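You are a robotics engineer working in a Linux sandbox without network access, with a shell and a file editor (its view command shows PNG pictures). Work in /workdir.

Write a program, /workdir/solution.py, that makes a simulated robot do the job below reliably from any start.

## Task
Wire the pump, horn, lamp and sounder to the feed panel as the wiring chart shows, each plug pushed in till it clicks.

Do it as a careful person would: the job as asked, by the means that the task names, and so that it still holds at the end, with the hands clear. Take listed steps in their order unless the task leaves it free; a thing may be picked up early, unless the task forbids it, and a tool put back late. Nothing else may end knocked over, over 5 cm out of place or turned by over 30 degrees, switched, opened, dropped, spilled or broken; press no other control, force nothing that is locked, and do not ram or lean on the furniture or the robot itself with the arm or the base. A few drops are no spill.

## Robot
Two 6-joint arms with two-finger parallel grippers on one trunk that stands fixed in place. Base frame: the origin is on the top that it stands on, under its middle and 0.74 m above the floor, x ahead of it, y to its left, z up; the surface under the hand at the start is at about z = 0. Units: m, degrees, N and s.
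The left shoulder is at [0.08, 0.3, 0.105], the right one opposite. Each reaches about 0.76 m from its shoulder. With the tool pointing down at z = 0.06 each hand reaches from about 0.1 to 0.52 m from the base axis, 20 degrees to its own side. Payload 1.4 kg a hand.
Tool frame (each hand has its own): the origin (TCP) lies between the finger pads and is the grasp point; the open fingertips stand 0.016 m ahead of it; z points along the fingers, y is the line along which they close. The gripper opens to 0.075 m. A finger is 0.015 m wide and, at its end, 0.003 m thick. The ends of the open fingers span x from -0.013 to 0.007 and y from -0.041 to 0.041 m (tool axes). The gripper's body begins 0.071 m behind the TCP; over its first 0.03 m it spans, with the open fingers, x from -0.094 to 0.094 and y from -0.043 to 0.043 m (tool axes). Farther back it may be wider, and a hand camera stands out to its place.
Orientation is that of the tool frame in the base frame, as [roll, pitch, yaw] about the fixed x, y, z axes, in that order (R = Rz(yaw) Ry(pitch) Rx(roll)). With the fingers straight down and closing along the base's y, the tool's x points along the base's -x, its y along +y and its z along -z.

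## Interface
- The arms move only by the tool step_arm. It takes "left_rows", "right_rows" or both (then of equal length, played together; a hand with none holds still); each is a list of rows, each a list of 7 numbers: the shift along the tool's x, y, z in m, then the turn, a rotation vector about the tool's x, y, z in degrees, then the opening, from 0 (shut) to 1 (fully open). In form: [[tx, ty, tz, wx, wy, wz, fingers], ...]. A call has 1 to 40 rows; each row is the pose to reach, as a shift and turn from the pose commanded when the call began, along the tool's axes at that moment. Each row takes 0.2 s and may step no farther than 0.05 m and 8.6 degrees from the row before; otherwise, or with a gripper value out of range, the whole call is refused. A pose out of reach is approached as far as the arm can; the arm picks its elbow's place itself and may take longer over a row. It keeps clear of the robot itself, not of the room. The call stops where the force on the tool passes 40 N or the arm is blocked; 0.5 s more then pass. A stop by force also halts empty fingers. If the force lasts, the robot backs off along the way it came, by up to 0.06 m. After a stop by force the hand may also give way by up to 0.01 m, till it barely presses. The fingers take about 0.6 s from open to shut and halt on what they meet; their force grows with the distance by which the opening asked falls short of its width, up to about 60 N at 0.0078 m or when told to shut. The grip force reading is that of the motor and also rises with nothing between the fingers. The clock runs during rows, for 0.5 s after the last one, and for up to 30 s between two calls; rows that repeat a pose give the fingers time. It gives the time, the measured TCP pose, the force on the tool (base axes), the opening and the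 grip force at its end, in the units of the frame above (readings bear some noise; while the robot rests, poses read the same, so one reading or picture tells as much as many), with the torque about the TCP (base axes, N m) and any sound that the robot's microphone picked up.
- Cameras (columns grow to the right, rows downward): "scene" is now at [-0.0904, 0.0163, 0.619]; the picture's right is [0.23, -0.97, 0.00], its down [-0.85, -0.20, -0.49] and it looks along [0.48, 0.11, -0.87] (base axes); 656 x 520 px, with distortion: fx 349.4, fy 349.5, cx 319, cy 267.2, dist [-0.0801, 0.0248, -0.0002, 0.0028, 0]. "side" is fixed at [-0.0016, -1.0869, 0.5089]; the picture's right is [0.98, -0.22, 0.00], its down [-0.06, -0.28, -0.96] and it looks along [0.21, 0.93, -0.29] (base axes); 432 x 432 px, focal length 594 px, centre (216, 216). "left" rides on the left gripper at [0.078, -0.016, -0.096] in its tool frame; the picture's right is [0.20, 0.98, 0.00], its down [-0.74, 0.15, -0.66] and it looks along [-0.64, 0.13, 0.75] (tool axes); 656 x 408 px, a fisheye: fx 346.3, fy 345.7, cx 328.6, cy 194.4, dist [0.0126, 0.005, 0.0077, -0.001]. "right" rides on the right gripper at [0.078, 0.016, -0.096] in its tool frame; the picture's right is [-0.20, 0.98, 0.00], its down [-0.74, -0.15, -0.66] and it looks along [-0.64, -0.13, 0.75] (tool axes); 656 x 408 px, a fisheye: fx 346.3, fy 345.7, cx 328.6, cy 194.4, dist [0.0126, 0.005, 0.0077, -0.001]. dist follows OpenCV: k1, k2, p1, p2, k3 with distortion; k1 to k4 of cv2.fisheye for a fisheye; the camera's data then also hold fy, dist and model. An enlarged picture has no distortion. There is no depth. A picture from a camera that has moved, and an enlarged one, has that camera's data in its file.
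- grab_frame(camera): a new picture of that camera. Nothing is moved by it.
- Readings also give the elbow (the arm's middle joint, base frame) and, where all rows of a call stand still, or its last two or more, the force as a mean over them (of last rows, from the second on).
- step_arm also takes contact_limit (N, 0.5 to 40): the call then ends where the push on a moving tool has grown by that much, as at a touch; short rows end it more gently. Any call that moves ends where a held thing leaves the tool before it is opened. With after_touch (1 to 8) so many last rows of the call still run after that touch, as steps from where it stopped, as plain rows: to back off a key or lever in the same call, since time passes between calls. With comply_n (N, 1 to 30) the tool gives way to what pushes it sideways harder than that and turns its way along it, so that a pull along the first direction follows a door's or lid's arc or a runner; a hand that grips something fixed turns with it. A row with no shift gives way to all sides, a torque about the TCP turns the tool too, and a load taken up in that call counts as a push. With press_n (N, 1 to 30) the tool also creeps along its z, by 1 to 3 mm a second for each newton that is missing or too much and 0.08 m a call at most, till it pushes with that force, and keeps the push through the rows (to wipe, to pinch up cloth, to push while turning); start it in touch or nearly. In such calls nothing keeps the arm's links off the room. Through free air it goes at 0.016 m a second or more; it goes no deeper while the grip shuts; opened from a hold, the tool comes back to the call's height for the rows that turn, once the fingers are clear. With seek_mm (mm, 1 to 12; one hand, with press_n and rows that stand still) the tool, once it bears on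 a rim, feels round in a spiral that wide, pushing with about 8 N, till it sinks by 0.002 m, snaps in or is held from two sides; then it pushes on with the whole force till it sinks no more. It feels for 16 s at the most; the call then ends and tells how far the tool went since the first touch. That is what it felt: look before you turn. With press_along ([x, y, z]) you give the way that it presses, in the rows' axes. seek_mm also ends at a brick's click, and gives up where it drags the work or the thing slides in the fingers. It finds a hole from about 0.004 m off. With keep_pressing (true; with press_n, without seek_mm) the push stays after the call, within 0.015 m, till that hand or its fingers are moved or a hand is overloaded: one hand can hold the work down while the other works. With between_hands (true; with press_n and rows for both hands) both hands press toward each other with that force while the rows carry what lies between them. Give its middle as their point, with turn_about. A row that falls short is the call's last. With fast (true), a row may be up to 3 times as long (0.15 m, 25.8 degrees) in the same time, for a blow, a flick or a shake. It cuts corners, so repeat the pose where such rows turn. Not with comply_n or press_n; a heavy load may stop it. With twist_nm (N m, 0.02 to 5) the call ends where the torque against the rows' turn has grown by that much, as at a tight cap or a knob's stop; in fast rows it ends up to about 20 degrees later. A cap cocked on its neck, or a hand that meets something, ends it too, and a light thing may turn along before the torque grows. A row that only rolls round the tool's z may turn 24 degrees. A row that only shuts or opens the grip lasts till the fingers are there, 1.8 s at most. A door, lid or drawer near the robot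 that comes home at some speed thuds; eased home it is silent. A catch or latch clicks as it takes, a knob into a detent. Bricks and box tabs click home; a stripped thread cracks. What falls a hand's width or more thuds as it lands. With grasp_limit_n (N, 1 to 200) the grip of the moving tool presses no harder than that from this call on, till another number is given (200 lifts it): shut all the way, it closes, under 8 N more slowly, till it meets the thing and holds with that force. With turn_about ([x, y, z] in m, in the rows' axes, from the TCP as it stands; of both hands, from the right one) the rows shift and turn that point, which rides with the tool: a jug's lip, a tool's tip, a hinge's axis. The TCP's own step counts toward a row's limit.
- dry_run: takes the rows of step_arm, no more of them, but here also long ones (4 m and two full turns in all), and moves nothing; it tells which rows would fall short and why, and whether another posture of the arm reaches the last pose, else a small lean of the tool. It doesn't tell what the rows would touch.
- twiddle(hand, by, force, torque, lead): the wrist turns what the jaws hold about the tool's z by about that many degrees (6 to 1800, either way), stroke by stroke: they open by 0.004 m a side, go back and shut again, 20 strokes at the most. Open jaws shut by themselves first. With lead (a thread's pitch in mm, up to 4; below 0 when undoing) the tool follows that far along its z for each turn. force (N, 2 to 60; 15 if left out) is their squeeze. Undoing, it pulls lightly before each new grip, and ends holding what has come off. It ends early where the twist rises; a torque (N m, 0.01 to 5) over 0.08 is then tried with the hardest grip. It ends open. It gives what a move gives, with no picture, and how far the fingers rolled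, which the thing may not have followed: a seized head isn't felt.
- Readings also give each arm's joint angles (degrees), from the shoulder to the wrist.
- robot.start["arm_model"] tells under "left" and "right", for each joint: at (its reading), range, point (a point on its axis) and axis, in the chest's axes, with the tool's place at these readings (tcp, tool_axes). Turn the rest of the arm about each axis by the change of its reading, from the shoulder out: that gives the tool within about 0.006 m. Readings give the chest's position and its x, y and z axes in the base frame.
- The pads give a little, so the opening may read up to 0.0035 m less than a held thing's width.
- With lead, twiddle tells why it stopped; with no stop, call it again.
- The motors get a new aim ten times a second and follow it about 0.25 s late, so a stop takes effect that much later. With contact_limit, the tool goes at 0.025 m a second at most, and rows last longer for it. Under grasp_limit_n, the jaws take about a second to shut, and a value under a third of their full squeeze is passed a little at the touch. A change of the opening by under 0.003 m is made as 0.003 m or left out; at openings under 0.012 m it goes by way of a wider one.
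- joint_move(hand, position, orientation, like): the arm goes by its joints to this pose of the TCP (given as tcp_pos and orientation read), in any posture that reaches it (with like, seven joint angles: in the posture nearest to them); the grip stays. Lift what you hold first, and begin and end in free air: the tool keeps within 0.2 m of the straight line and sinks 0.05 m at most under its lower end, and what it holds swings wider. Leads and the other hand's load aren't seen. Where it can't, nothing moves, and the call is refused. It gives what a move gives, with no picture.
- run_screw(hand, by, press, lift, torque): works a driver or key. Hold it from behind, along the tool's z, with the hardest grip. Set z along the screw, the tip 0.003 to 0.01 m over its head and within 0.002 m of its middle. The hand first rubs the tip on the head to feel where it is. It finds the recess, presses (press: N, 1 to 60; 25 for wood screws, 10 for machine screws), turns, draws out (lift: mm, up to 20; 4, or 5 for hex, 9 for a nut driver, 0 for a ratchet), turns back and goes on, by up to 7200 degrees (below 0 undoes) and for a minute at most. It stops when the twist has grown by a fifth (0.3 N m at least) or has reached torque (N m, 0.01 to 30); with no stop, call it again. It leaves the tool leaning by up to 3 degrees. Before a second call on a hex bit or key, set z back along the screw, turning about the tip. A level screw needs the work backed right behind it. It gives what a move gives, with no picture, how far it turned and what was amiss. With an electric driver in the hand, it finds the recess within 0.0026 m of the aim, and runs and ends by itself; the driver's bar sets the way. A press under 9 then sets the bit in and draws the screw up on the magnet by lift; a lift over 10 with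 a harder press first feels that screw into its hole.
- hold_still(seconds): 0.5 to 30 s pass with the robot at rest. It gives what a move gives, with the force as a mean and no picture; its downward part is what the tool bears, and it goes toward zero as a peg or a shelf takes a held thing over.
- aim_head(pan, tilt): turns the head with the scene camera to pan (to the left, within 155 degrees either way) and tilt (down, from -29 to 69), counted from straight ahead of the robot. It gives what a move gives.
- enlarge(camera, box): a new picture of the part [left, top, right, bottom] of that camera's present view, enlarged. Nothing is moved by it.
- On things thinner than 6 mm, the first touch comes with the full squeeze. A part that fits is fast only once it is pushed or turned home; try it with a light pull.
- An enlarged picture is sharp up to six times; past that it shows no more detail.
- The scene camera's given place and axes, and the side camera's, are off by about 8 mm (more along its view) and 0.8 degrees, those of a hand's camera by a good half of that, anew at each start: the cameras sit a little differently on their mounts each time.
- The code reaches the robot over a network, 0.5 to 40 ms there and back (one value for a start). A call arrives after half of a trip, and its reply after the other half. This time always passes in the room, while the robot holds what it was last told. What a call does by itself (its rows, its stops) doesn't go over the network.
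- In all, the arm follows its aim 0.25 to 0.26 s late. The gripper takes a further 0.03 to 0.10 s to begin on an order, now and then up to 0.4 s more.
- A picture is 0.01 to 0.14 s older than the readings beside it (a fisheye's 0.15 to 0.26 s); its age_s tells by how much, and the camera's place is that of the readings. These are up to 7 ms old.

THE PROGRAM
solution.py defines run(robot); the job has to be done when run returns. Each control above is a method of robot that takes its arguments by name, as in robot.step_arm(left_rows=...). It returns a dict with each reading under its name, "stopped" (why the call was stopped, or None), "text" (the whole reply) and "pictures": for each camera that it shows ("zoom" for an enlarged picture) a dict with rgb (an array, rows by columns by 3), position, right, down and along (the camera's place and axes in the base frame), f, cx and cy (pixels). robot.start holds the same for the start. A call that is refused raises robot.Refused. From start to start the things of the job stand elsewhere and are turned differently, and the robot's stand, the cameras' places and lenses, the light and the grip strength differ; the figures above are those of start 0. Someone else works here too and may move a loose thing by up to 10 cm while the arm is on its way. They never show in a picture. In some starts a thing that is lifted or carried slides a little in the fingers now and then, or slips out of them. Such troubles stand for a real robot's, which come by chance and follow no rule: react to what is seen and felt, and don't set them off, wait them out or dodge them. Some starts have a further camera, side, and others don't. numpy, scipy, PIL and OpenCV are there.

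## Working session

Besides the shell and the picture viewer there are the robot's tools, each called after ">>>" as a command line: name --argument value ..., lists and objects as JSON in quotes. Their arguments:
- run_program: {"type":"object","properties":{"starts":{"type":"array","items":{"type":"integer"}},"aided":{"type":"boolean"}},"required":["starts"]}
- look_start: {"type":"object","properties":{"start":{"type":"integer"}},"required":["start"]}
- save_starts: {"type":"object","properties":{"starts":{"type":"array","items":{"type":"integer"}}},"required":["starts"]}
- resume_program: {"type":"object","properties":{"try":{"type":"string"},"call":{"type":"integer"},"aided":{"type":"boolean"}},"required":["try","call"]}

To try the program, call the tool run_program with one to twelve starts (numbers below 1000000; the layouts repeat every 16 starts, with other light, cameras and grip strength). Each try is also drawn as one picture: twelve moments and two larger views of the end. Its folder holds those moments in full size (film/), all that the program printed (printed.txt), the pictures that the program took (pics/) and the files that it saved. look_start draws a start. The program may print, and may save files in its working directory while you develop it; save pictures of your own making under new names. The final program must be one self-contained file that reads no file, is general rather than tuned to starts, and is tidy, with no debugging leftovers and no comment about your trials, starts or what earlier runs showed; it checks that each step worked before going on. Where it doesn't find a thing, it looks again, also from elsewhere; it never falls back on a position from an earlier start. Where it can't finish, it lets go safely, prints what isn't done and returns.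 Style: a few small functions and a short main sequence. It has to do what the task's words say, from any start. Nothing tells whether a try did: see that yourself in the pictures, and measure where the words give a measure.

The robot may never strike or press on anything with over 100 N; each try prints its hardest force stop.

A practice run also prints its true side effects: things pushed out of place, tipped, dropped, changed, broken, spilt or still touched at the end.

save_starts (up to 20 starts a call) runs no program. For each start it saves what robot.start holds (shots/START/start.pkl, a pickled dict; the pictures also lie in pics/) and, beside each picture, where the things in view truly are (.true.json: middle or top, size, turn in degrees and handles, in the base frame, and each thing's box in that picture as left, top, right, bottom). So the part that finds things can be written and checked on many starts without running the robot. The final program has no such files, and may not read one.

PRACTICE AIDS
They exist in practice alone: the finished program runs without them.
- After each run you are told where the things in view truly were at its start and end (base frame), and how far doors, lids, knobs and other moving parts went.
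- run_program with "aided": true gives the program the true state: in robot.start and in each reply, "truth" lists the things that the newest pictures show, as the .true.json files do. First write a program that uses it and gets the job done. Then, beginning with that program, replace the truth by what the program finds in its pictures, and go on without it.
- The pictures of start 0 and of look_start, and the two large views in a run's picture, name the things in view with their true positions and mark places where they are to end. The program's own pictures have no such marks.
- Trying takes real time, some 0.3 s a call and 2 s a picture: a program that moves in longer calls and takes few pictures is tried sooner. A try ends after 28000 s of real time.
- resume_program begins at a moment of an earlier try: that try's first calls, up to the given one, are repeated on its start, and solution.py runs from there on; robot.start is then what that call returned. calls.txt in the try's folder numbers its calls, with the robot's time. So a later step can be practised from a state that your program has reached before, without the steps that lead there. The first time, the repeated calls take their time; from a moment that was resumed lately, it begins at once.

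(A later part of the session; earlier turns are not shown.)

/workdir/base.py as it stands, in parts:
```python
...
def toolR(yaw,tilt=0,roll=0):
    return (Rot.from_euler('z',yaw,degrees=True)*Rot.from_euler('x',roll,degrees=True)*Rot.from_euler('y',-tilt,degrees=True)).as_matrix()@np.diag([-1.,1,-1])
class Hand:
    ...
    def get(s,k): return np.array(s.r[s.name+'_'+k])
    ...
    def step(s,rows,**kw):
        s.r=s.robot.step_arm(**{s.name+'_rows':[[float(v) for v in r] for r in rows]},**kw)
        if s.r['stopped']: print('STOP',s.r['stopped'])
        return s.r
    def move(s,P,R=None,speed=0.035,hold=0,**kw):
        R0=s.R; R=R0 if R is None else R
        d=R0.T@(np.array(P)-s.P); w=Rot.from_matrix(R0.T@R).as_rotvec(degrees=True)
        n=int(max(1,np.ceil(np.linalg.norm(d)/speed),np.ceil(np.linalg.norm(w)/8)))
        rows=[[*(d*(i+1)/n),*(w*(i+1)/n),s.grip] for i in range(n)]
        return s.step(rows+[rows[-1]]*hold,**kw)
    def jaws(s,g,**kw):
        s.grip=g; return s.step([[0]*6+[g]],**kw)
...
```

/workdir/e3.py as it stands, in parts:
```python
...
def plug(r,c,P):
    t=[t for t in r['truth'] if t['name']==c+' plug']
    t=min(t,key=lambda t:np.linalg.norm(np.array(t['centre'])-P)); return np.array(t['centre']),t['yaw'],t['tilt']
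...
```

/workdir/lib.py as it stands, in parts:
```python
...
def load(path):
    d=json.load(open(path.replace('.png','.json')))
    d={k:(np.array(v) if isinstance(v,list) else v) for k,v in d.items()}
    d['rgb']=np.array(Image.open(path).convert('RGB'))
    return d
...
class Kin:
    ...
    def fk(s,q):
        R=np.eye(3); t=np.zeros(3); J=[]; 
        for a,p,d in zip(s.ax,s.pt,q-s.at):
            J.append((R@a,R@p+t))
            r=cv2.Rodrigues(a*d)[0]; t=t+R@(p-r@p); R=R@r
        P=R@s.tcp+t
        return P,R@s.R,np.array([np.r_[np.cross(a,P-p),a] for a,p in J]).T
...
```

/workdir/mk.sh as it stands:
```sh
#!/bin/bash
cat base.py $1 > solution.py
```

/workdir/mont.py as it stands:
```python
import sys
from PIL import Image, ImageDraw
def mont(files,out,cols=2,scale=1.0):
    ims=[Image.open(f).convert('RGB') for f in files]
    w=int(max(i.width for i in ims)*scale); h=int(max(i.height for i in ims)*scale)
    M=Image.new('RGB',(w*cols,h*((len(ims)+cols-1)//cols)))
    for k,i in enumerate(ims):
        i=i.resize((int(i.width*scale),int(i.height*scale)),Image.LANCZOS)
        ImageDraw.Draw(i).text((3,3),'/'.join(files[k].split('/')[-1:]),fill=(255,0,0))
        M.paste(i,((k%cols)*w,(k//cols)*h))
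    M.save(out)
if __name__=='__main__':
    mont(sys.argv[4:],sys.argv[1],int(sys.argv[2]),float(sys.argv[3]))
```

>>> run_program --starts '[0]' --aided true

```text
start 0: the program ran to its end; ended at 35 s after 41 calls; force stops 0; side effects: none; picture: runs/007_start0/film.png
truly, at the start (base frame, m): orange lead middle [0.323, 0.043, 0.003]; orange plug middle [0.355, 0.285, 0.008], turned -8.0 degrees; orange plug middle [0.291, -0.2, 0.008], turned 173.0 degrees; grey lead middle [0.177, 0.077, 0.003]; grey plug middle [0.183, 0.322, 0.008], turned -2.0 degrees; grey plug middle [0.17, -0.168, 0.008], turned 179.0 degrees; brown lead middle [0.391, 0.05, 0.003]; brown plug middle [0.398, 0.294, 0.008], turned -2.0 degrees; brown plug middle [0.385, -0.195, 0.008], turned 179.0 degrees; purple lead middle [0.234, 0.084, 0.003]; purple plug middle [0.234, 0.329, 0.008], turned 0.0 degrees; purple plug middle [0.234, -0.16, 0.008], turned -180.0 degrees; yellow fuse middle [0.41, -0.315, 0.022], turned -90.0 degrees; red fuse middle [0.41, -0.355, 0.022], turned -90.0 degrees; blue fuse middle [0.41, -0.395, 0.022], turned -90.0 degrees; fuse rack middle [0.41, -0.395, 0.011], turned 0.0 degrees
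truly, at the end (base frame, m): orange lead middle [0.323, 0.043, 0.003]; orange plug middle [0.355, 0.285, 0.008], turned -8.0 degrees; orange plug middle [0.291, -0.2, 0.008], turned 173.0 degrees; grey lead middle [0.176, 0.077, 0.003]; grey plug middle [0.183, 0.322, 0.008], turned -2.0 degrees; grey plug middle [0.17, -0.168, 0.008], turned 179.0 degrees; brown lead middle [0.391, 0.05, 0.003]; brown plug middle [0.398, 0.294, 0.008], turned -2.0 degrees; brown plug middle [0.385, -0.195, 0.008], turned 179.0 degrees; purple lead middle [0.23, -0.044, 0.004]; purple plug middle [0.394, 0.051, 0.012], turned 97.0 degrees; purple plug middle [0.244, -0.248, 0.007], turned 30.0 degrees; yellow fuse middle [0.41, -0.315, 0.022], turned -90.0 degrees; red fuse middle [0.41, -0.355, 0.022], turned -90.0 degrees; blue fuse middle [0.41, -0.395, 0.022], turned -90.0 degrees; fuse rack middle [0.41, -0.395, 0.011], turned 0.0 degrees
STOP stopped in row 7 (left hand): the force on the tool changed by as much as was asked; the commanded pose now lies on the row's line, as far along as the tool got
touch time_s: 10.9 | stopped in row 7 (left hand): the force on the tool changed by as much as was asked; the commanded pose now lies on the row's line, as far along as the tool got (array([-0.1   ,  0.4432, -0.2215]), array([ 0.6045,  0.5666, -0.4955])) [-3.   1.7  1.6]
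grip time_s: 11.9 0.0133 60.1 (array([ 0.7   ,  0.2432, -0.0215]), array([ 0.5023,  0.3232, -0.5691]))
(array([0.237, 0.329, 0.008]), -8.0, 90)
lift (array([0.243, 0.328, 0.065]), 47.0, 89) [0.2429 0.321  0.0574] 0.0133
0.03 [0.37  0.048 0.029] -74.0 89 [0.3632 0.0441 0.025 ]
0.03 [0.375 0.044 0.03 ] -80.0 90 [0.3675 0.0392 0.0269]
0.004 [0.373 0.048 0.03 ] -73.0 89 [0.3653 0.0434 0.0267]
0.004 [0.4   0.047 0.033] -89.0 90 [0.3932 0.0431 0.0289]
(array([0.396, 0.05 , 0.027]), -73.0, 89)
10 time_s: 24.4 [0.395  0.0479 0.0181] [-12.3   4.1   0.6] (array([0.401, 0.051, 0.021]), -40.0, 85)
15 time_s: 26.6 [0.3964 0.0504 0.0126] [-16.9   4.9   1.2] (array([0.401, 0.052, 0.016]), -28.0, 80)
20 time_s: 28.8 [0.3958 0.0517 0.0122] [-24.8  -1.1   5.7] (array([0.399, 0.052, 0.016]), -25.0, 78)
25 time_s: 31.0 [0.3947 0.0525 0.0127] [-30.3   1.6   9.5] (array([0.398, 0.052, 0.016]), -23.0, 76)
30 time_s: 33.2 [0.3925 0.0529 0.0135] [-35.2   0.6  14.2] (array([0.395, 0.052, 0.018]), -20.0, 74)
dict_keys(['stopped', 'text', 'time_s', 'left_tcp_pos', 'left_orientation', 'left_contact_force', 'left_mean force', 'left_wrist_torque', 'left_finger_gap', 'left_gripper_force', 'left_joint angles', 'left_elbow', 'right_tcp_pos', 'right_orientation', 'right_contact_force', 'right_mean force', 'right_wrist_torque', 'right_finger_gap', 'right_gripper_force', 'right_joint angles', 'right_elbow', "left joints allow a turn about the tool's z of", 'chest position', 'chest axes', 'head pan, tilt', 'truth', 'pictures'])
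(array([0.394, 0.051, 0.012]), 97.0, 92)
```

```bash
cd /workdir; python3 mont.py pics/a.png 4 0.55 runs/007*/pics/*zoom.png; python3 mont.py pics/b.png 2 0.8 $(ls runs/007*/pics/*{left,scene}.png | grep -v /000_); head -8 runs/007*/printed.txt
```

```text
STOP stopped in row 7 (left hand): the force on the tool changed by as much as was asked; the commanded pose now lies on the row's line, as far along as the tool got
touch time_s: 10.9 | stopped in row 7 (left hand): the force on the tool changed by as much as was asked; the commanded pose now lies on the row's line, as far along as the tool got (array([-0.1   ,  0.4432, -0.2215]), array([ 0.6045,  0.5666, -0.4955])) [-3.   1.7  1.6]
grip time_s: 11.9 0.0133 60.1 (array([ 0.7   ,  0.2432, -0.0215]), array([ 0.5023,  0.3232, -0.5691]))
(array([0.237, 0.329, 0.008]), -8.0, 90)
lift (array([0.243, 0.328, 0.065]), 47.0, 89) [0.2429 0.321  0.0574] 0.0133
0.03 [0.37  0.048 0.029] -74.0 89 [0.3632 0.0441 0.025 ]
0.03 [0.375 0.044 0.03 ] -80.0 90 [0.3675 0.0392 0.0269]
0.004 [0.373 0.048 0.03 ] -73.0 89 [0.3653 0.0434 0.0267]
```

View /workdir/pics/a.png

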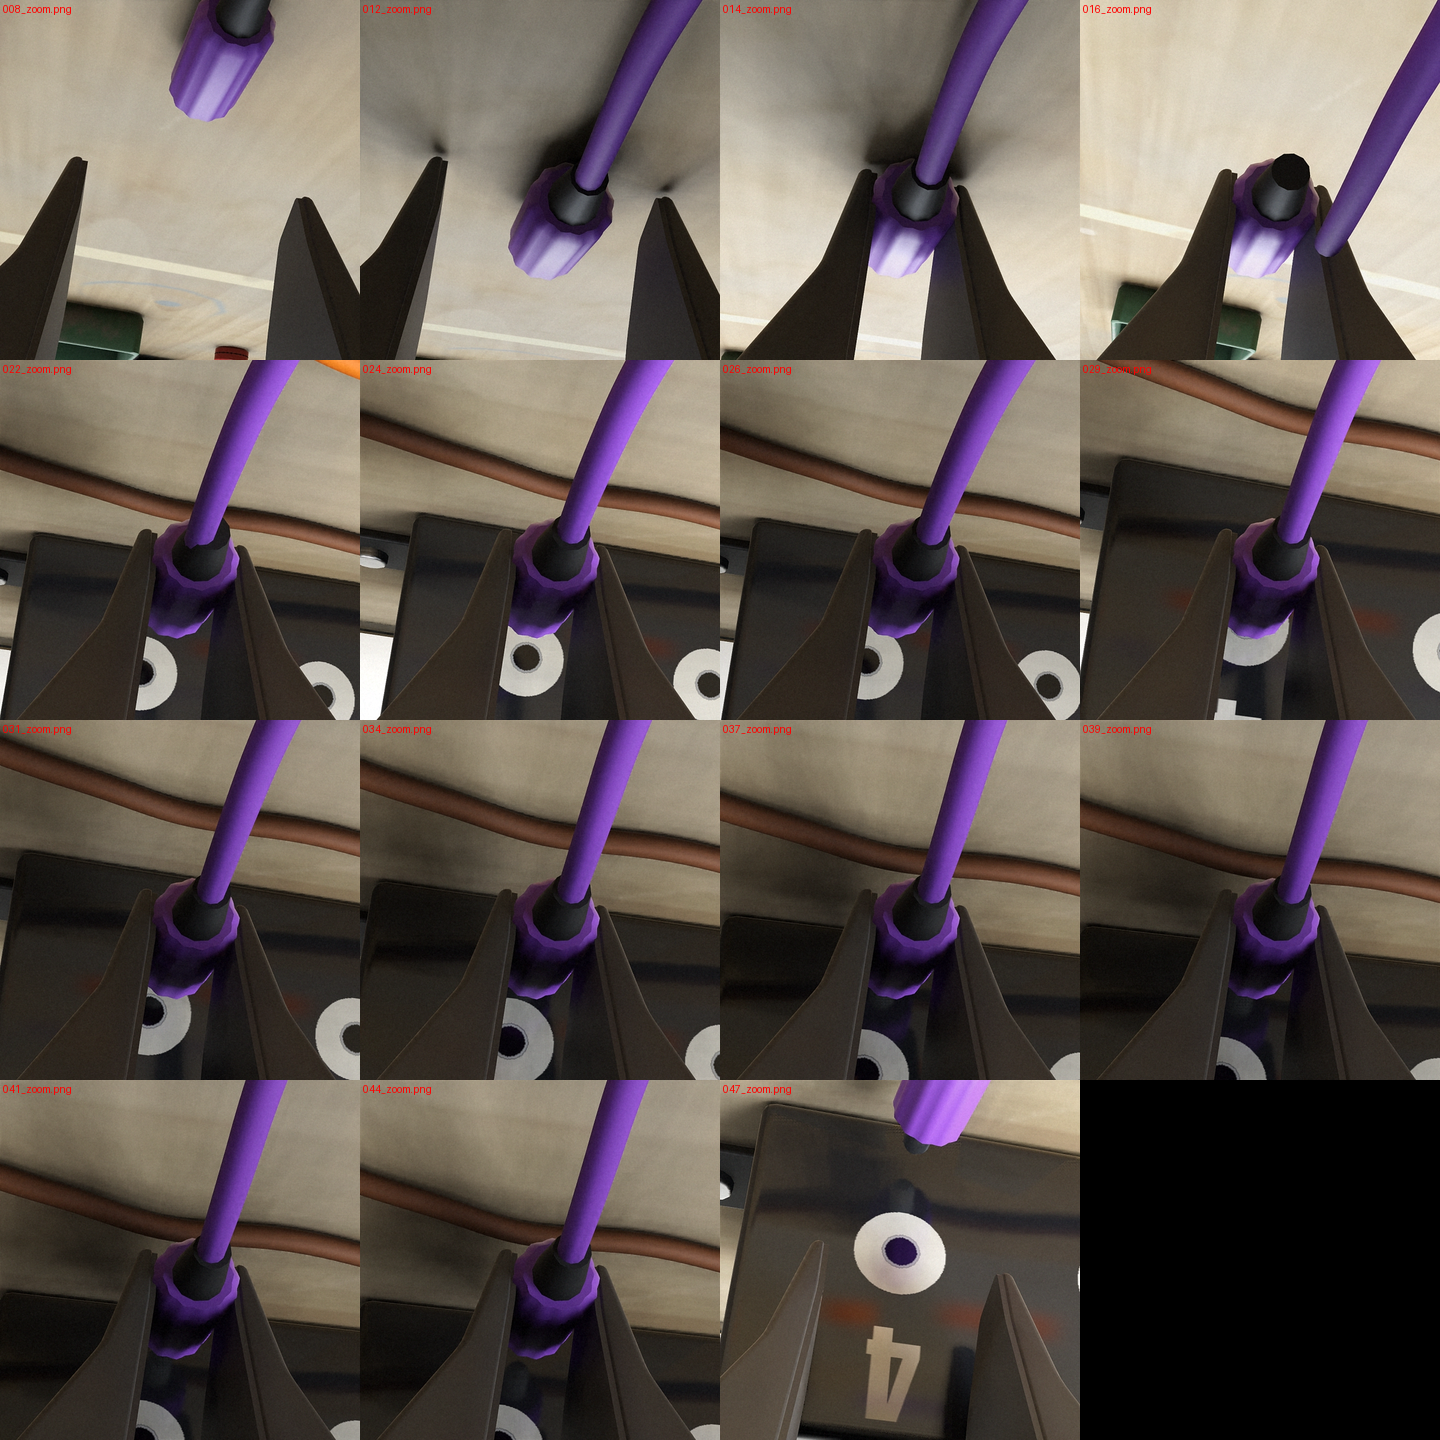

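```bash
cd /workdir
cat > e4.py <<'E'
TIP=np.array([0.007,0,0.016])
def run(robot):
    h=Hand(robot,'left'); log=[]
    C=[h.P,h.R]
    def go(P,R,tag,n=None,hold=0):
        d=C[1].T@(np.array(P)-C[0]); w=Rot.from_matrix(C[1].T@R).as_rotvec(degrees=True)
        n=n or int(max(1,np.ceil(np.linalg.norm(d)/0.035),np.ceil(np.linalg.norm(w)/8)))
        rows=[[*(d*(i+1)/n),*(w*(i+1)/n),0] for i in range(n)]
        r=h.step(rows+[rows[-1]]*hold); C[0]=np.array(P); C[1]=R
        log.append((tag,C[0],C[1],{k:v for k,v in r.items() if k!='pictures'}))
    R=toolR(0,35); P=np.array([0.38,0.12,0.06])
    go((0.3,0.33,0.12),toolR(0,25),'far'); go(P,R,'far')
    for i in range(3): go(P,R,'zero')
    for i in range(2): go(P,R,'zero5',hold=4)
    for ax in (2,1,0):
        for s in (1,1,1,1,-1,-1,-1,-1,2,2,-2,-2,4,-4):
            P=P+np.eye(3)[ax]*s*0.001; go(P,R,f'{"xyz"[ax]}{s}')
    for i in range(6):
        P=P+[0.003,0,0]; go(P,R,'x3',n=3)
    P=np.array([0.38,0.12,0.04]); go(P,R,'far',hold=3)
    for i in range(8):
        P=P+[0.008,0,0.002*(i>3)]; go(P,R,'push',n=3)
    for i in range(3): go(P,R,'zero5',hold=4)
    for i in range(8):
        P=P-[0.008,0,0]; go(P,R,'back',n=3)
    pickle.dump((robot.start['arm_model'],robot.start['chest position'],log),open('log.pkl','wb'))
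E
./mk.sh e4.py
```

```text
(no output)
```

>>> run_program --starts '[0]'

```text
start 0: the program ran to its end; ended at 71 s after 75 calls; force stops 0; side effects: none; picture: runs/008_start0/film.png
truly, at the start (base frame, m): orange lead middle [0.323, 0.043, 0.003]; orange plug middle [0.355, 0.285, 0.008], turned -8.0 degrees; orange plug middle [0.291, -0.2, 0.008], turned 173.0 degrees; grey lead middle [0.177, 0.077, 0.003]; grey plug middle [0.183, 0.322, 0.008], turned -2.0 degrees; grey plug middle [0.17, -0.168, 0.008], turned 179.0 degrees; brown lead middle [0.391, 0.05, 0.003]; brown plug middle [0.398, 0.294, 0.008], turned -2.0 degrees; brown plug middle [0.385, -0.195, 0.008], turned 179.0 degrees; purple lead middle [0.234, 0.084, 0.003]; purple plug middle [0.234, 0.329, 0.008], turned 0.0 degrees; purple plug middle [0.234, -0.16, 0.008], turned -180.0 degrees; yellow fuse middle [0.41, -0.315, 0.022], turned -90.0 degrees; red fuse middle [0.41, -0.355, 0.022], turned -90.0 degrees; blue fuse middle [0.41, -0.395, 0.022], turned -90.0 degrees; fuse rack middle [0.41, -0.395, 0.011], turned 0.0 degrees
truly, at the end (base frame, m): orange lead middle [0.323, 0.043, 0.003]; orange plug middle [0.355, 0.285, 0.008], turned -8.0 degrees; orange plug middle [0.291, -0.2, 0.008], turned 173.0 degrees; grey lead middle [0.177, 0.077, 0.003]; grey plug middle [0.183, 0.322, 0.008], turned -2.0 degrees; grey plug middle [0.17, -0.168, 0.008], turned 179.0 degrees; brown lead middle [0.391, 0.05, 0.003]; brown plug middle [0.398, 0.294, 0.008], turned -2.0 degrees; brown plug middle [0.385, -0.195, 0.008], turned 179.0 degrees; purple lead middle [0.234, 0.084, 0.003]; purple plug middle [0.234, 0.329, 0.008], turned 0.0 degrees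; purple plug middle [0.234, -0.16, 0.008], turned -180.0 degrees; yellow fuse middle [0.41, -0.315, 0.022], turned -90.0 degrees; red fuse middle [0.41, -0.355, 0.022], turned -90.0 degrees; blue fuse middle [0.41, -0.395, 0.022], turned -90.0 degrees; fuse rack middle [0.41, -0.395, 0.011], turned 0.0 degrees
```

```bash
cd /workdir; cat > sid.py <<'E'
from lib import *
import glob,sys
am,ch,log=pickle.load(open(glob.glob(f'runs/{sys.argv[1]}*')[0]+'/log.pkl','rb'))
k=Kin(am['left'],np.array(ch)); np.set_printoptions(precision=1,sign=' ')
for tag,P,R,r in log:
    Pm=np.array(r['left_tcp_pos']); Rm=Rot.from_euler('xyz',r['left_orientation'],degrees=True).as_matrix()
    q=np.radians(r['left_joint angles'])[[0,1,3,4,5,6]]; J=k.fk(q)[2]
    dq=np.linalg.solve(J,np.r_[P-Pm,Rot.from_matrix(R@Rm.T).as_rotvec()])
    tau=-J.T@np.r_[r['left_contact_force'],r['left_wrist_torque']]
    f=lambda v,p=1:' '.join(f'%5.{p}f'%x for x in v)
    print('%-5s'%tag,f((Pm-P)*1e3),'|',f(np.degrees(dq[:5])),'|',f(tau[:5]))
E
python3 sid.py 008
```

```text
far    -7.3   0.3  -3.1 |  -0.0  -0.3  -0.1  -1.7  -0.7 |  -0.0   0.3   0.9   0.4  -0.0
far    -6.7   0.0  -1.6 |  -0.2   0.4  -0.4  -0.9   0.9 |   0.1  -0.6  -1.7  -1.2  -0.0
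zero   -4.3   0.6  -1.2 |  -0.2   0.4  -0.4  -0.5   0.3 |   0.4  -0.5  -2.1  -1.5  -0.2
zero   -4.2   0.6  -1.2 |  -0.2   0.3  -0.4  -0.5   0.3 |   0.2  -0.7  -2.2  -1.5  -0.1
zero   -4.1   0.5  -1.1 |  -0.2   0.3  -0.3  -0.5   0.2 |  -0.0  -0.7  -1.7  -1.0   0.1
zero5  -4.0   0.4  -1.0 |  -0.2   0.3  -0.3  -0.6   0.2 |   0.5  -0.9  -1.9  -1.1  -0.1
zero5  -3.9   0.4  -0.9 |  -0.2   0.3  -0.3  -0.6   0.2 |   0.6  -0.6  -1.9  -1.3  -0.3
z1     -3.2   0.9  -1.2 |  -0.1   0.3  -0.4  -0.3   0.3 |  -0.2  -0.8  -1.7  -1.0   0.1
z1     -2.1  -0.3  -1.1 |  -0.2   0.1  -0.2  -0.1   0.2 |   0.1  -0.7  -1.8  -1.1   0.0
z1     -1.4  -1.2  -0.9 |  -0.2   0.1  -0.3   0.2   0.2 |  -0.1  -1.0  -1.6  -0.8   0.1
z1     -0.6  -1.4  -1.3 |  -0.1  -0.0  -0.3   0.5   0.3 |   0.2  -0.6  -1.9  -1.2  -0.1
z-1    -0.5  -1.4  -0.2 |  -0.1   0.0  -0.1   0.2   0.3 |   0.2  -0.8  -1.7  -1.0   0.0
z-1    -0.8  -1.8   0.6 |  -0.2   0.1  -0.0   0.1   0.3 |   0.2  -0.3  -1.0  -0.7  -0.1
z-1    -0.9  -1.5   1.2 |  -0.2   0.1   0.2  -0.3   0.2 |   0.3   0.5   0.4   0.0  -0.2
z-1    -1.3  -0.9   1.3 |  -0.1   0.2   0.2  -0.5   0.2 |   0.1   0.8   0.3  -0.2  -0.1
z2     -1.2  -0.5  -0.6 |  -0.1   0.1  -0.1  -0.0   0.3 |   0.1  -0.2  -0.2  -0.0  -0.0
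z2     -0.2  -1.1  -1.1 |  -0.1  -0.1  -0.2   0.3   0.1 |   0.2  -1.3  -1.4  -0.4   0.0
z-2    -0.2  -1.0   0.7 |  -0.1  -0.0   0.2  -0.2   0.2 |  -0.2   0.2   0.7   0.5   0.1
z-2    -1.7  -0.6   0.9 |  -0.2   0.1   0.2  -0.6   0.2 |  -0.1   0.7   0.6   0.1  -0.0
z4     -0.9  -0.8  -1.8 |  -0.1  -0.0  -0.4   0.4   0.2 |   0.3  -1.2  -1.5  -0.6  -0.0
z-4    -1.8   0.3   0.4 |  -0.0   0.2   0.1  -0.5   0.3 |  -0.5   0.6   1.4   0.8   0.2
y1     -1.5   0.0   0.1 |  -0.1  -0.0   0.2  -0.6   0.1 |  -0.5   0.6   1.0   0.4   0.2
y1     -2.7   1.1  -1.4 |  -0.0   0.0  -0.1  -0.6   0.1 |  -0.5   0.4   1.9   1.3   0.2
y1     -1.9   0.7  -1.5 |  -0.0  -0.2   0.1  -0.6   0.1 |  -0.5  -0.0   0.9   0.7   0.3
y1     -1.8   0.2  -1.3 |  -0.1  -0.3   0.2  -0.7  -0.0 |  -0.7   0.2   1.6   1.1   0.3
y-1    -2.0   0.8  -1.3 |  -0.0  -0.1   0.1  -0.6   0.1 |  -0.4  -0.0   1.3   1.0   0.2
y-1    -2.7   0.9  -1.5 |  -0.1   0.0  -0.1  -0.6   0.1 |   0.1  -0.8  -0.9  -0.4   0.0
y-1    -1.6   1.6  -0.9 |   0.1   0.0  -0.0  -0.5   0.1 |   0.5  -0.8  -1.7  -1.0  -0.1
y-1    -2.3   1.8  -1.0 |   0.1   0.2  -0.2  -0.4   0.2 |   0.7  -0.3  -1.2  -0.9  -0.3
y2     -1.7   0.8  -1.0 |  -0.0  -0.1   0.1  -0.6   0.0 |  -0.1   0.2   0.5   0.2   0.0
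y2     -2.2   0.5  -1.8 |  -0.1  -0.2   0.0  -0.6  -0.0 |  -0.7   0.2   1.7   1.3   0.3
y-2    -2.5   0.7  -1.4 |  -0.1   0.0  -0.1  -0.5   0.0 |   0.4  -1.1  -2.0  -1.1  -0.1
y-2    -3.1   0.9  -1.4 |  -0.1   0.2  -0.4  -0.3   0.3 |   0.4  -0.6  -2.1  -1.5  -0.2
y4     -2.4   0.0  -2.1 |  -0.2  -0.2  -0.0  -0.5  -0.0 |  -0.4   0.2   1.6   1.2   0.2
y-4    -2.3   1.2  -1.0 |   0.0   0.2  -0.3  -0.3   0.2 |   0.8  -0.9  -2.3  -1.4  -0.3
x1     -2.9   1.3  -0.9 |  -0.0   0.3  -0.4  -0.3   0.2 |   0.6  -0.4  -1.8  -1.3  -0.3
x1     -2.1   1.2  -0.4 |   0.0   0.3  -0.3  -0.3   0.1 |   0.7  -0.5  -2.1  -1.4  -0.3
x1     -2.9   1.4  -0.9 |  -0.0   0.3  -0.4  -0.4   0.0 |  -0.0  -0.7  -2.2  -1.5   0.0
x1     -2.4   1.1  -0.4 |  -0.0   0.3  -0.3  -0.3   0.0 |   0.3  -0.6  -2.2  -1.5  -0.1
x-1    -1.4   1.1  -0.2 |   0.1   0.1  -0.1  -0.4   0.1 |   0.0  -0.4  -0.8  -0.4   0.0
x-1    -0.8   0.7  -0.3 |   0.1   0.0   0.0  -0.3   0.1 |  -0.3   0.5   1.3   0.7   0.1
x-1    -0.7   0.9  -1.1 |   0.1  -0.1   0.0  -0.3   0.2 |  -0.1   0.3   1.4   1.0   0.1
x-1    -0.2   0.7   0.1 |   0.1  -0.1   0.2  -0.4   0.2 |  -0.2   0.5   2.2   1.5   0.1
x2     -1.2   1.3   0.0 |   0.1   0.3  -0.2  -0.2   0.2 |   0.4  -0.8  -1.8  -1.1  -0.1
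x2     -0.7   0.7   0.9 |   0.1   0.2   0.0  -0.3   0.1 |  -0.2  -0.5  -1.7  -1.2   0.1
x-2     0.0   0.1   0.7 |   0.1  -0.1   0.3  -0.4   0.1 |  -0.3   0.4   1.6   1.1   0.1
x-2     0.4   0.0  -0.3 |   0.1  -0.3   0.3  -0.3   0.2 |  -0.1   0.2   1.9   1.4   0.0
x4     -1.5   0.4   0.5 |  -0.1   0.2  -0.0  -0.4   0.0 |   0.3  -0.5  -1.8  -1.2  -0.1
x-4    -0.2   0.2  -0.5 |   0.1  -0.2   0.2  -0.3   0.2 |  -0.0   0.5   1.8   1.2   0.0
x3     -1.8   1.1  -0.5 |   0.0   0.2  -0.2  -0.3   0.1 |   0.0  -0.6  -2.2  -1.5  -0.0
x3     -2.0   0.7   0.2 |  -0.1   0.3  -0.2  -0.4  -0.0 |  -0.0  -0.6  -2.0  -1.3   0.0
x3     -1.4   0.4   0.8 |  -0.1   0.2   0.0  -0.5  -0.2 |   0.2  -0.6  -1.9  -1.2  -0.1
x3     -1.0   1.2   0.6 |   0.0   0.2   0.0  -0.4  -0.2 |   0.1  -0.5  -1.7  -1.2  -0.0
x3     -1.6   2.3   0.0 |   0.1   0.3  -0.2  -0.4  -0.2 |  -0.0  -0.4  -1.9  -1.3   0.0
x3     -1.4   1.1   0.5 |  -0.0   0.3  -0.1  -0.4  -0.2 |  -0.0  -0.9  -2.4  -1.5   0.1
far    -2.5   0.7  -0.9 |   0.1  -0.1   0.2  -0.9   0.6 |  -0.2   0.2   1.9   1.4   0.1
push   -3.0   1.0   0.2 |  -0.0   0.4  -0.2  -0.7   0.2 |  -0.1  -0.8  -2.1  -1.4   0.0
push   -3.2   0.9   0.1 |  -0.2   0.4  -0.3  -0.6  -0.2 |  -0.3  -0.3  -1.6  -1.1   0.1
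push   -2.3   1.8   0.3 |  -0.1   0.3  -0.2  -0.6  -0.4 |   0.2  -0.3  -2.1  -1.6  -0.2
push   -7.6   1.3  -0.6 |  -0.3   0.3   0.1  -2.1   0.3 |  -1.3   1.6  -1.7  -1.8   0.3
push  -16.2   2.6  -2.4 |  -0.5   0.6  -0.1  -4.0   0.9 |  -1.4   2.8  -1.7  -2.3   0.1
push  -25.0   3.4  -3.8 |  -0.5   0.6   0.0  -6.1   2.2 |  -3.0   3.5  -1.8  -2.7   0.6
push  -33.3   4.2  -5.4 |  -0.6   0.8  -0.2  -7.7   3.0 |  -4.1   5.2  -1.1  -2.9   0.8
push  -42.4   4.2  -7.1 |  -0.8   0.7  -0.3  -9.4   3.9 |  -4.4   6.2  -1.0  -3.4   0.9
zero5 -42.5   4.2  -7.0 |  -0.8   0.7  -0.2  -9.5   4.0 |  -4.8   6.3  -0.8  -3.3   1.1
zero5 -42.6   4.2  -7.0 |  -0.8   0.7  -0.3  -9.5   4.0 |  -4.7   6.6  -0.3  -3.0   1.0
zero5 -42.6   4.2  -7.0 |  -0.8   0.7  -0.3  -9.5   4.0 |  -4.7   6.1  -0.7  -3.1   1.0
back  -34.8   3.4  -7.0 |  -0.5   0.3   0.1  -8.1   3.8 |  -3.0   6.1   2.1  -1.1   0.5
back  -25.9   2.7  -7.1 |  -0.2   0.1  -0.0  -6.0   3.2 |  -2.2   4.1   1.9  -0.2   0.4
back  -17.3   2.6  -7.1 |   0.1  -0.2   0.1  -4.1   2.6 |  -1.7   1.8   1.6   0.5   0.4
back   -8.7   1.2  -5.8 |  -0.0  -0.3  -0.1  -1.7   1.4 |  -0.2   0.4   1.8   1.2   0.1
back   -2.4   0.3  -2.5 |   0.1  -0.3   0.2  -0.7   0.6 |   0.2   0.2   1.5   1.0  -0.0
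back   -1.5   0.5  -1.9 |   0.2  -0.3   0.2  -0.6   0.7 |  -0.1   0.4   1.6   1.0   0.1
back   -1.5   0.5  -2.3 |   0.2  -0.3   0.1  -0.5   0.7 |  -0.0  -0.1   1.5   1.2   0.1
back   -0.9   0.8  -2.0 |   0.2  -0.3   0.1  -0.3   0.6 |  -0.4  -0.1   1.3   1.1   0.2
```

```bash
cd /workdir
sed -n 14,30p runs/007_start0/calls.txt | tr '\n' ';'
sed -n '/^class Kin/,/^def toolR/p' lib.py | head -n -1 >> base.py
python3 -c "
import pickle
d=pickle.load(open('shots/0/start.pkl','rb')); print('AM=',d['arm_model'])" >> base.py
cat >> base.py <<'E'
TIP=np.array([0.007,0,0.016])
def short(r):
    return ' | '.join(l for l in r['text'].split('\n') if not l.startswith(('time','left_','right_','chest','head','left joints','right joints')))
def plug(r,c,P):
    t=[t for t in r['truth'] if t['name']==c+' plug']
    t=min(t,key=lambda t:np.linalg.norm(np.array(t['centre'])-P)); return np.array(t['centre']),t['yaw'],t['tilt']
def zoom(h): return h.robot.enlarge(camera=h.name,box=[248,70,408,230])
KP=np.array([400,400,400,25,25,25.])
def lean(h,F,dx=0):
    k=Kin(AM[h.name],np.array([0,0,0.105])); q=np.radians(h.get('joint angles'))[[0,1,3,4,5,6]]
    P,R,J=k.fk(q); dq=J.T@np.r_[F,0,0,0]/KP+np.linalg.solve(J,[dx,0,0,0,0,0])
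    P2,R2,_=k.fk(q+dq); return [*(R.T@(P2-P)),*Rot.from_matrix(R.T@R2).as_rotvec(degrees=True),h.grip]
E
cat > e5.py <<'E'
def run(robot):
    h=Hand(robot,'left'); h.grip=0; S=np.array([0.428,0.048,0.030])
    zoom(h)
    for d in (0.02,0.012,0.006,0.003,0.001):
        h.r=robot.hold_still(seconds=0.5); C,yaw,tilt=plug(h.r,'purple',h.P); print(d,C,yaw,tilt,h.P+h.R@TIP)
        h.move(h.P+S-[0.025+d,0,0]-C,hold=1)
    print(plug(zoom(h),'purple',h.P))
    for i in range(4):
        r=h.move(h.P+[0.002,0,0]); print('in',short(r),h.P+h.R@TIP,h.get('contact_force'),plug(r,'purple',h.P))
    zoom(h)
    for n in range(8):
        row=np.array(lean(h,[3,0,0],0.0003)); r=h.step([row*[.5,.5,.5,.5,.5,.5,1],row]); print(3*n+3,short(r),h.P+h.R@TIP,h.get('contact_force'),plug(r,'purple',h.P))
        if 'click' in r['text']: print(r.keys()); break
    zoom(h)
    h.step([lean(h,[-3*n-3,0,0])] if n<4 else [lean(h,[(-3*n-3)*f,0,0]) for f in (.25,.5,.75,1)])
    h.jaws(0.4); zoom(h); h.move(h.P+[-0.02,0,0.05],hold=2); print(plug(zoom(h),'purple',h.P)); robot.grab_frame(camera='scene')
E
./mk.sh e5.py
```

```text
14 12.9 s enlarge;15 15.9 s step_arm;16 15.9 s grab_frame;17 16.0 s grab_frame;18 17.3 s step_arm;19 17.4 s enlarge;20 18.5 s step_arm;21 18.6 s enlarge;22 19.7 s step_arm;23 19.8 s enlarge;24 20.9 s step_arm;25 21.0 s enlarge;26 22.1 s step_arm;27 22.2 s enlarge;28 22.2 s grab_frame;29 24.4 s step_arm;30 24.4 s enlarge;
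```

>>> resume_program --try "007_start0" --call 19 --aided true

```text
start 0: the program ran to its end; ended at 42 s after 32 calls; force stops 0; side effects: none; picture: runs/009_start0/film.png
truly, at the start (base frame, m): orange lead middle [0.323, 0.043, 0.003]; orange plug middle [0.355, 0.285, 0.008], turned -8.0 degrees; orange plug middle [0.291, -0.2, 0.008], turned 173.0 degrees; grey lead middle [0.177, 0.077, 0.003]; grey plug middle [0.183, 0.322, 0.008], turned -2.0 degrees; grey plug middle [0.17, -0.168, 0.008], turned 179.0 degrees; brown lead middle [0.391, 0.05, 0.003]; brown plug middle [0.398, 0.294, 0.008], turned -2.0 degrees; brown plug middle [0.385, -0.195, 0.008], turned 179.0 degrees; purple lead middle [0.234, 0.084, 0.003]; purple plug middle [0.234, 0.329, 0.008], turned 0.0 degrees; purple plug middle [0.234, -0.16, 0.008], turned -180.0 degrees; yellow fuse middle [0.41, -0.315, 0.022], turned -90.0 degrees; red fuse middle [0.41, -0.355, 0.022], turned -90.0 degrees; blue fuse middle [0.41, -0.395, 0.022], turned -90.0 degrees; fuse rack middle [0.41, -0.395, 0.011], turned 0.0 degrees
truly, at the end (base frame, m): orange lead middle [0.323, 0.043, 0.003]; orange plug middle [0.355, 0.285, 0.008], turned -8.0 degrees; orange plug middle [0.291, -0.2, 0.008], turned 173.0 degrees; grey lead middle [0.176, 0.077, 0.003]; grey plug middle [0.183, 0.322, 0.008], turned -2.0 degrees; grey plug middle [0.17, -0.168, 0.008], turned 179.0 degrees; brown lead middle [0.391, 0.05, 0.003]; brown plug middle [0.398, 0.294, 0.008], turned -2.0 degrees; brown plug middle [0.385, -0.195, 0.008], turned 179.0 degrees; purple lead middle [0.233, -0.045, 0.005]; purple plug middle [0.4, 0.055, 0.011], turned 85.0 degrees; purple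 plug middle [0.243, -0.249, 0.007], turned 31.0 degrees; yellow fuse middle [0.41, -0.315, 0.022], turned -90.0 degrees; red fuse middle [0.41, -0.355, 0.022], turned -90.0 degrees; blue fuse middle [0.41, -0.395, 0.022], turned -90.0 degrees; fuse rack middle [0.41, -0.395, 0.011], turned 0.0 degrees
0.02 [0.371 0.047 0.029] -76.0 89 [0.3635 0.0432 0.0251]
0.012 [0.382 0.047 0.03 ] -77.0 89 [0.3755 0.0435 0.0268]
0.006 [0.391 0.048 0.03 ] -75.0 89 [0.3843 0.0446 0.0265]
0.003 [0.398 0.046 0.031] -77.0 89 [0.3917 0.043  0.0272]
0.001 [0.399 0.048 0.031] -75.0 89 [0.3929 0.0451 0.0268]
(array([0.4  , 0.049, 0.028]), -68.0, 89)
in  [0.3943 0.0459 0.0234] [-7.5  4.5 -0.2] (array([0.4  , 0.049, 0.027]), -62.0, 88)
in  [0.3944 0.0458 0.0233] [-7.6  3.2 -1. ] (array([0.4  , 0.049, 0.027]), -56.0, 88)
in  [0.3945 0.0459 0.0228] [-8.1  5.1 -0.2] (array([0.4  , 0.049, 0.026]), -53.0, 88)
in  [0.3946 0.0459 0.023 ] [-9.8  3.9  0.4] (array([0.4  , 0.049, 0.026]), -48.0, 87)
3  [0.3951 0.0463 0.0228] [-4.7 -2.5  2. ] (array([0.4  , 0.049, 0.026]), -47.0, 87)
6  [0.3953 0.0465 0.0228] [-11.9   4.3  -0.5] (array([0.401, 0.049, 0.026]), -45.0, 87)
9  [0.3958 0.0467 0.023 ] [-12.4   4.6  -0.2] (array([0.401, 0.049, 0.026]), -45.0, 86)
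12  [0.3966 0.047  0.0231] [-16.    5.3  -0.7] (array([0.401, 0.049, 0.026]), -44.0, 86)
15  [0.3967 0.0473 0.0227] [-9.  -3.8  3.4] (array([0.401, 0.049, 0.025]), -45.0, 86)
18  [0.3972 0.0475 0.0232] [-13.8  -1.5  -0.5] (array([0.401, 0.049, 0.025]), -45.0, 86)
21  [0.3976 0.0476 0.0234] [-11.5  -4.4   2.1] (array([0.401, 0.049, 0.025]), -45.0, 86)
24  [0.3984 0.0478 0.0232] [-20.5   3.   -0.6] (array([0.401, 0.049, 0.025]), -44.0, 86)
(array([0.4  , 0.055, 0.011]), 85.0, 90)
```

```bash
cd /workdir; sed -i 's/S=np.array(\[0.428,0.048,0.030\])/S=np.array([0.4255,0.048,0.0325])/; s/(0.02,0.012,0.006,0.003,0.001)/(0.02,0.012,0.006,0.003,0.002)/; s/for i in range(4):/for i in range(5):/' e5.py; ./mk.sh e5.py
```

```text
(no output)
```

>>> resume_program --try "007_start0" --call 19 --aided true

```text
start 0: the program ran to its end; ended at 43 s after 33 calls; force stops 0; side effects: none; picture: runs/010_start0/film.png
truly, at the start (base frame, m): orange lead middle [0.323, 0.043, 0.003]; orange plug middle [0.355, 0.285, 0.008], turned -8.0 degrees; orange plug middle [0.291, -0.2, 0.008], turned 173.0 degrees; grey lead middle [0.177, 0.077, 0.003]; grey plug middle [0.183, 0.322, 0.008], turned -2.0 degrees; grey plug middle [0.17, -0.168, 0.008], turned 179.0 degrees; brown lead middle [0.391, 0.05, 0.003]; brown plug middle [0.398, 0.294, 0.008], turned -2.0 degrees; brown plug middle [0.385, -0.195, 0.008], turned 179.0 degrees; purple lead middle [0.234, 0.084, 0.003]; purple plug middle [0.234, 0.329, 0.008], turned 0.0 degrees; purple plug middle [0.234, -0.16, 0.008], turned -180.0 degrees; yellow fuse middle [0.41, -0.315, 0.022], turned -90.0 degrees; red fuse middle [0.41, -0.355, 0.022], turned -90.0 degrees; blue fuse middle [0.41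, -0.395, 0.022], turned -90.0 degrees; fuse rack middle [0.41, -0.395, 0.011], turned 0.0 degrees
truly, at the end (base frame, m): orange lead middle [0.323, 0.043, 0.003]; orange plug middle [0.355, 0.285, 0.008], turned -8.0 degrees; orange plug middle [0.291, -0.2, 0.008], turned 173.0 degrees; grey lead middle [0.176, 0.077, 0.003]; grey plug middle [0.183, 0.322, 0.008], turned -2.0 degrees; grey plug middle [0.17, -0.168, 0.008], turned 179.0 degrees; brown lead middle [0.391, 0.05, 0.003]; brown plug middle [0.398, 0.294, 0.008], turned -2.0 degrees; brown plug middle [0.385, -0.195, 0.008], turned 179.0 degrees; purple lead middle [0.233, -0.044, 0.004]; purple plug middle [0.4, 0.054, 0.011], turned 86.0 degrees; purple plug middle [0.243, -0.248, 0.007], turned 30.0 degrees; yellow fuse middle [0.41, -0.315, 0.022], turned -90.0 degrees; red fuse middle [0.41, -0.355, 0.022], turned -90.0 degrees; blue fuse middle [0.41, -0.395, 0.022], turned -90.0 degrees; fuse rack middle [0.41, -0.395, 0.011], turned 0.0 degrees
0.02 [0.371 0.047 0.029] -76.0 89 [0.3634 0.0433 0.0251]
0.012 [0.381 0.046 0.033] -83.0 90 [0.3741 0.0418 0.0294]
0.006 [0.388 0.048 0.032] -78.0 89 [0.3817 0.0446 0.0287]
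0.003 [0.396 0.046 0.034] -82.0 90 [0.3892 0.0429 0.0304]
0.002 [0.397 0.049 0.034] -79.0 89 [0.3905 0.0452 0.03  ]
(array([0.397, 0.049, 0.031]), -75.0, 89)
in  [0.3921 0.0454 0.0271] [-5.1  3.9 -0.2] (array([0.398, 0.049, 0.031]), -75.0, 89)
in  [0.3937 0.0459 0.0271] [-4.6  3.6 -1.1] (array([0.4  , 0.049, 0.031]), -75.0, 89)
in  [0.3939 0.0454 0.0254] [-6.2  4.2 -0.8] (array([0.4  , 0.049, 0.029]), -65.0, 89)
in  [0.3943 0.0453 0.0248] [-7.6  5.1 -0.1] (array([0.4  , 0.048, 0.028]), -61.0, 88)
in  [0.3944 0.0456 0.0247] [-8.5  4.3 -0.2] (array([0.4  , 0.049, 0.028]), -54.0, 88)
3  [0.3948 0.0459 0.0252] [-8.4  2.  -0.2] (array([0.4  , 0.049, 0.028]), -48.0, 87)
6  [0.3951 0.046  0.0252] [-7.7  0.7  1.5] (array([0.4  , 0.049, 0.028]), -49.0, 87)
9  [0.3957 0.0464 0.0256] [-8.8  1.2  0.7] (array([0.401, 0.049, 0.028]), -49.0, 87)
12  [0.3962 0.0467 0.0256] [-11.7   0.7   1.7] (array([0.401, 0.049, 0.028]), -49.0, 87)
15  [0.3965 0.0466 0.0256] [-10.3  -1.6   2.5] (array([0.401, 0.049, 0.028]), -50.0, 87)
18  [0.3971 0.0467 0.026 ] [-16.6   3.3  -0.4] (array([0.401, 0.049, 0.028]), -50.0, 87)
21  [0.3977 0.0472 0.0261] [-14.9  -1.1   2.4] (array([0.401, 0.049, 0.028]), -49.0, 87)
24  [0.3979 0.0472 0.0265] [-13.5  -2.6   1.3] (array([0.401, 0.049, 0.028]), -49.0, 87)
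(array([0.4  , 0.054, 0.011]), 86.0, 90)
```

```bash
cd /workdir; ls runs/010*/pics | grep png | tr '\n' ' '; F=$(ls runs/010*/pics/*zoom.png | tail -6 | head -4); python3 mont.py pics/a.png 2 1 $F
```

```text
024_zoom.png 025_zoom.png 037_zoom.png 044_zoom.png 054_zoom.png 058_zoom.png 060_zoom.png 061_scene.png 
```

View /workdir/pics/a.png

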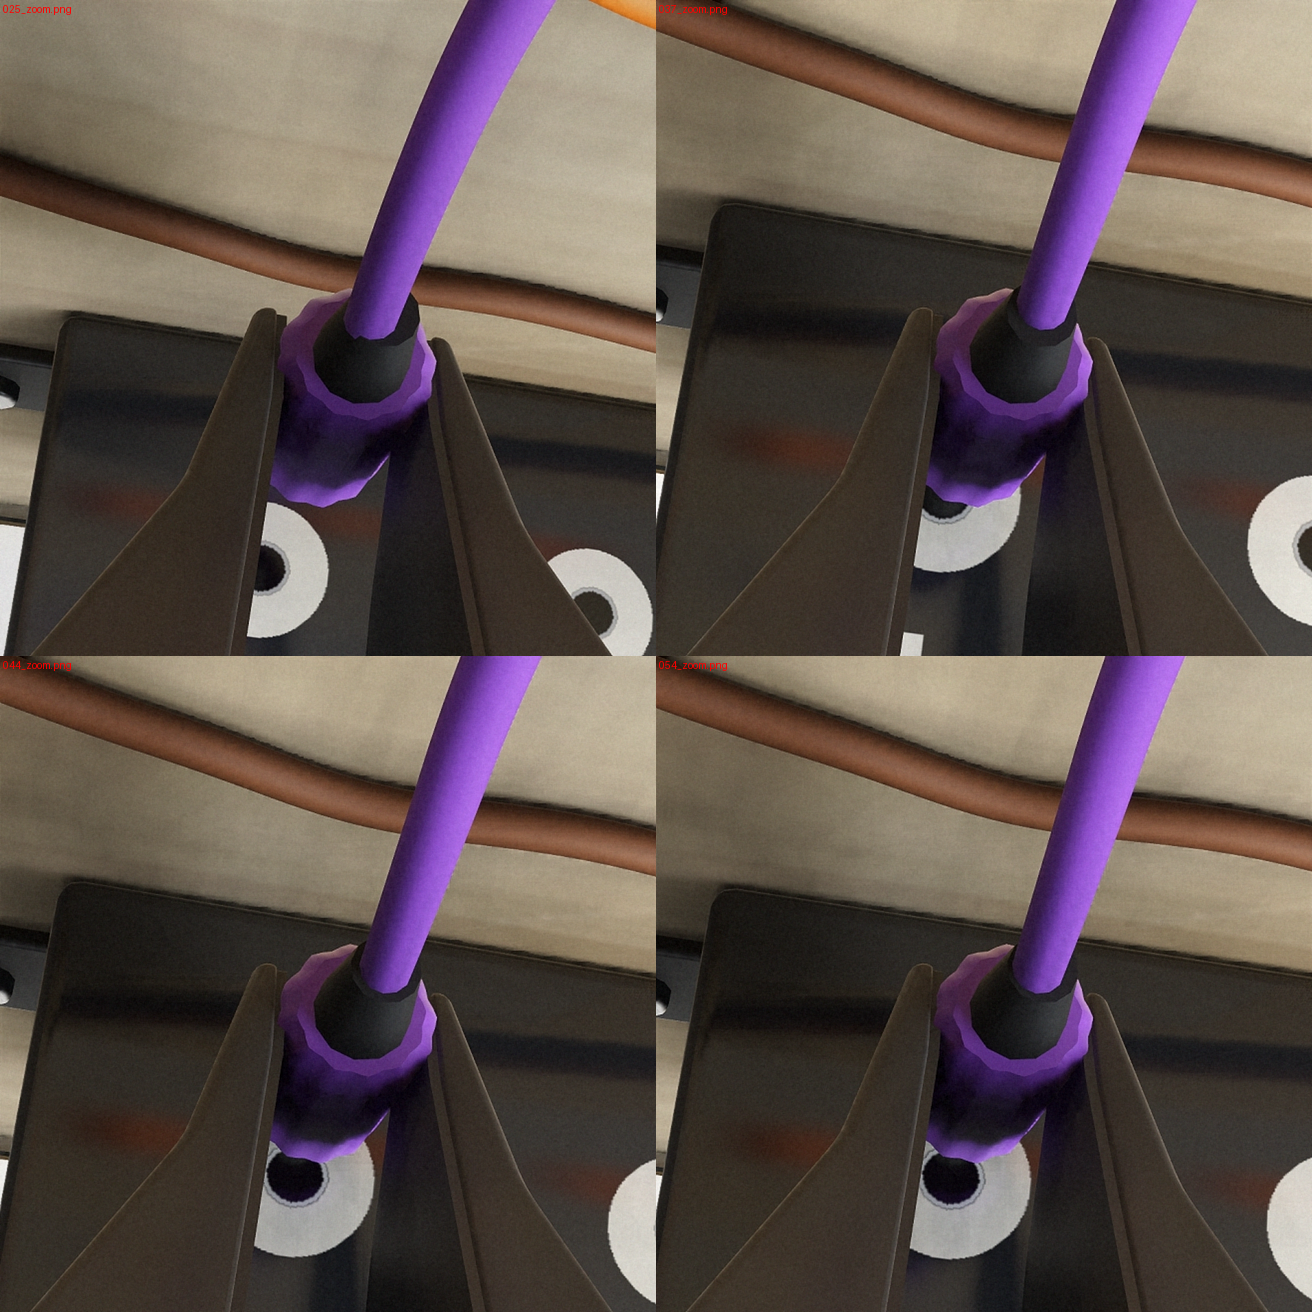

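```bash
cd /workdir; sed -i 's/S=np.array(\[0.4255,0.048,0.0325\])/S=np.array([0.425,0.0475,0.035])/; s/h.move(h.P+S-\[0.025+d,0,0\]-C,hold=1)/h.move(h.P+(S-[0.025+d,0,0]-C)*[1,.7,.7],hold=1)/' e5.py; ./mk.sh e5.py
```

```text
(no output)
```

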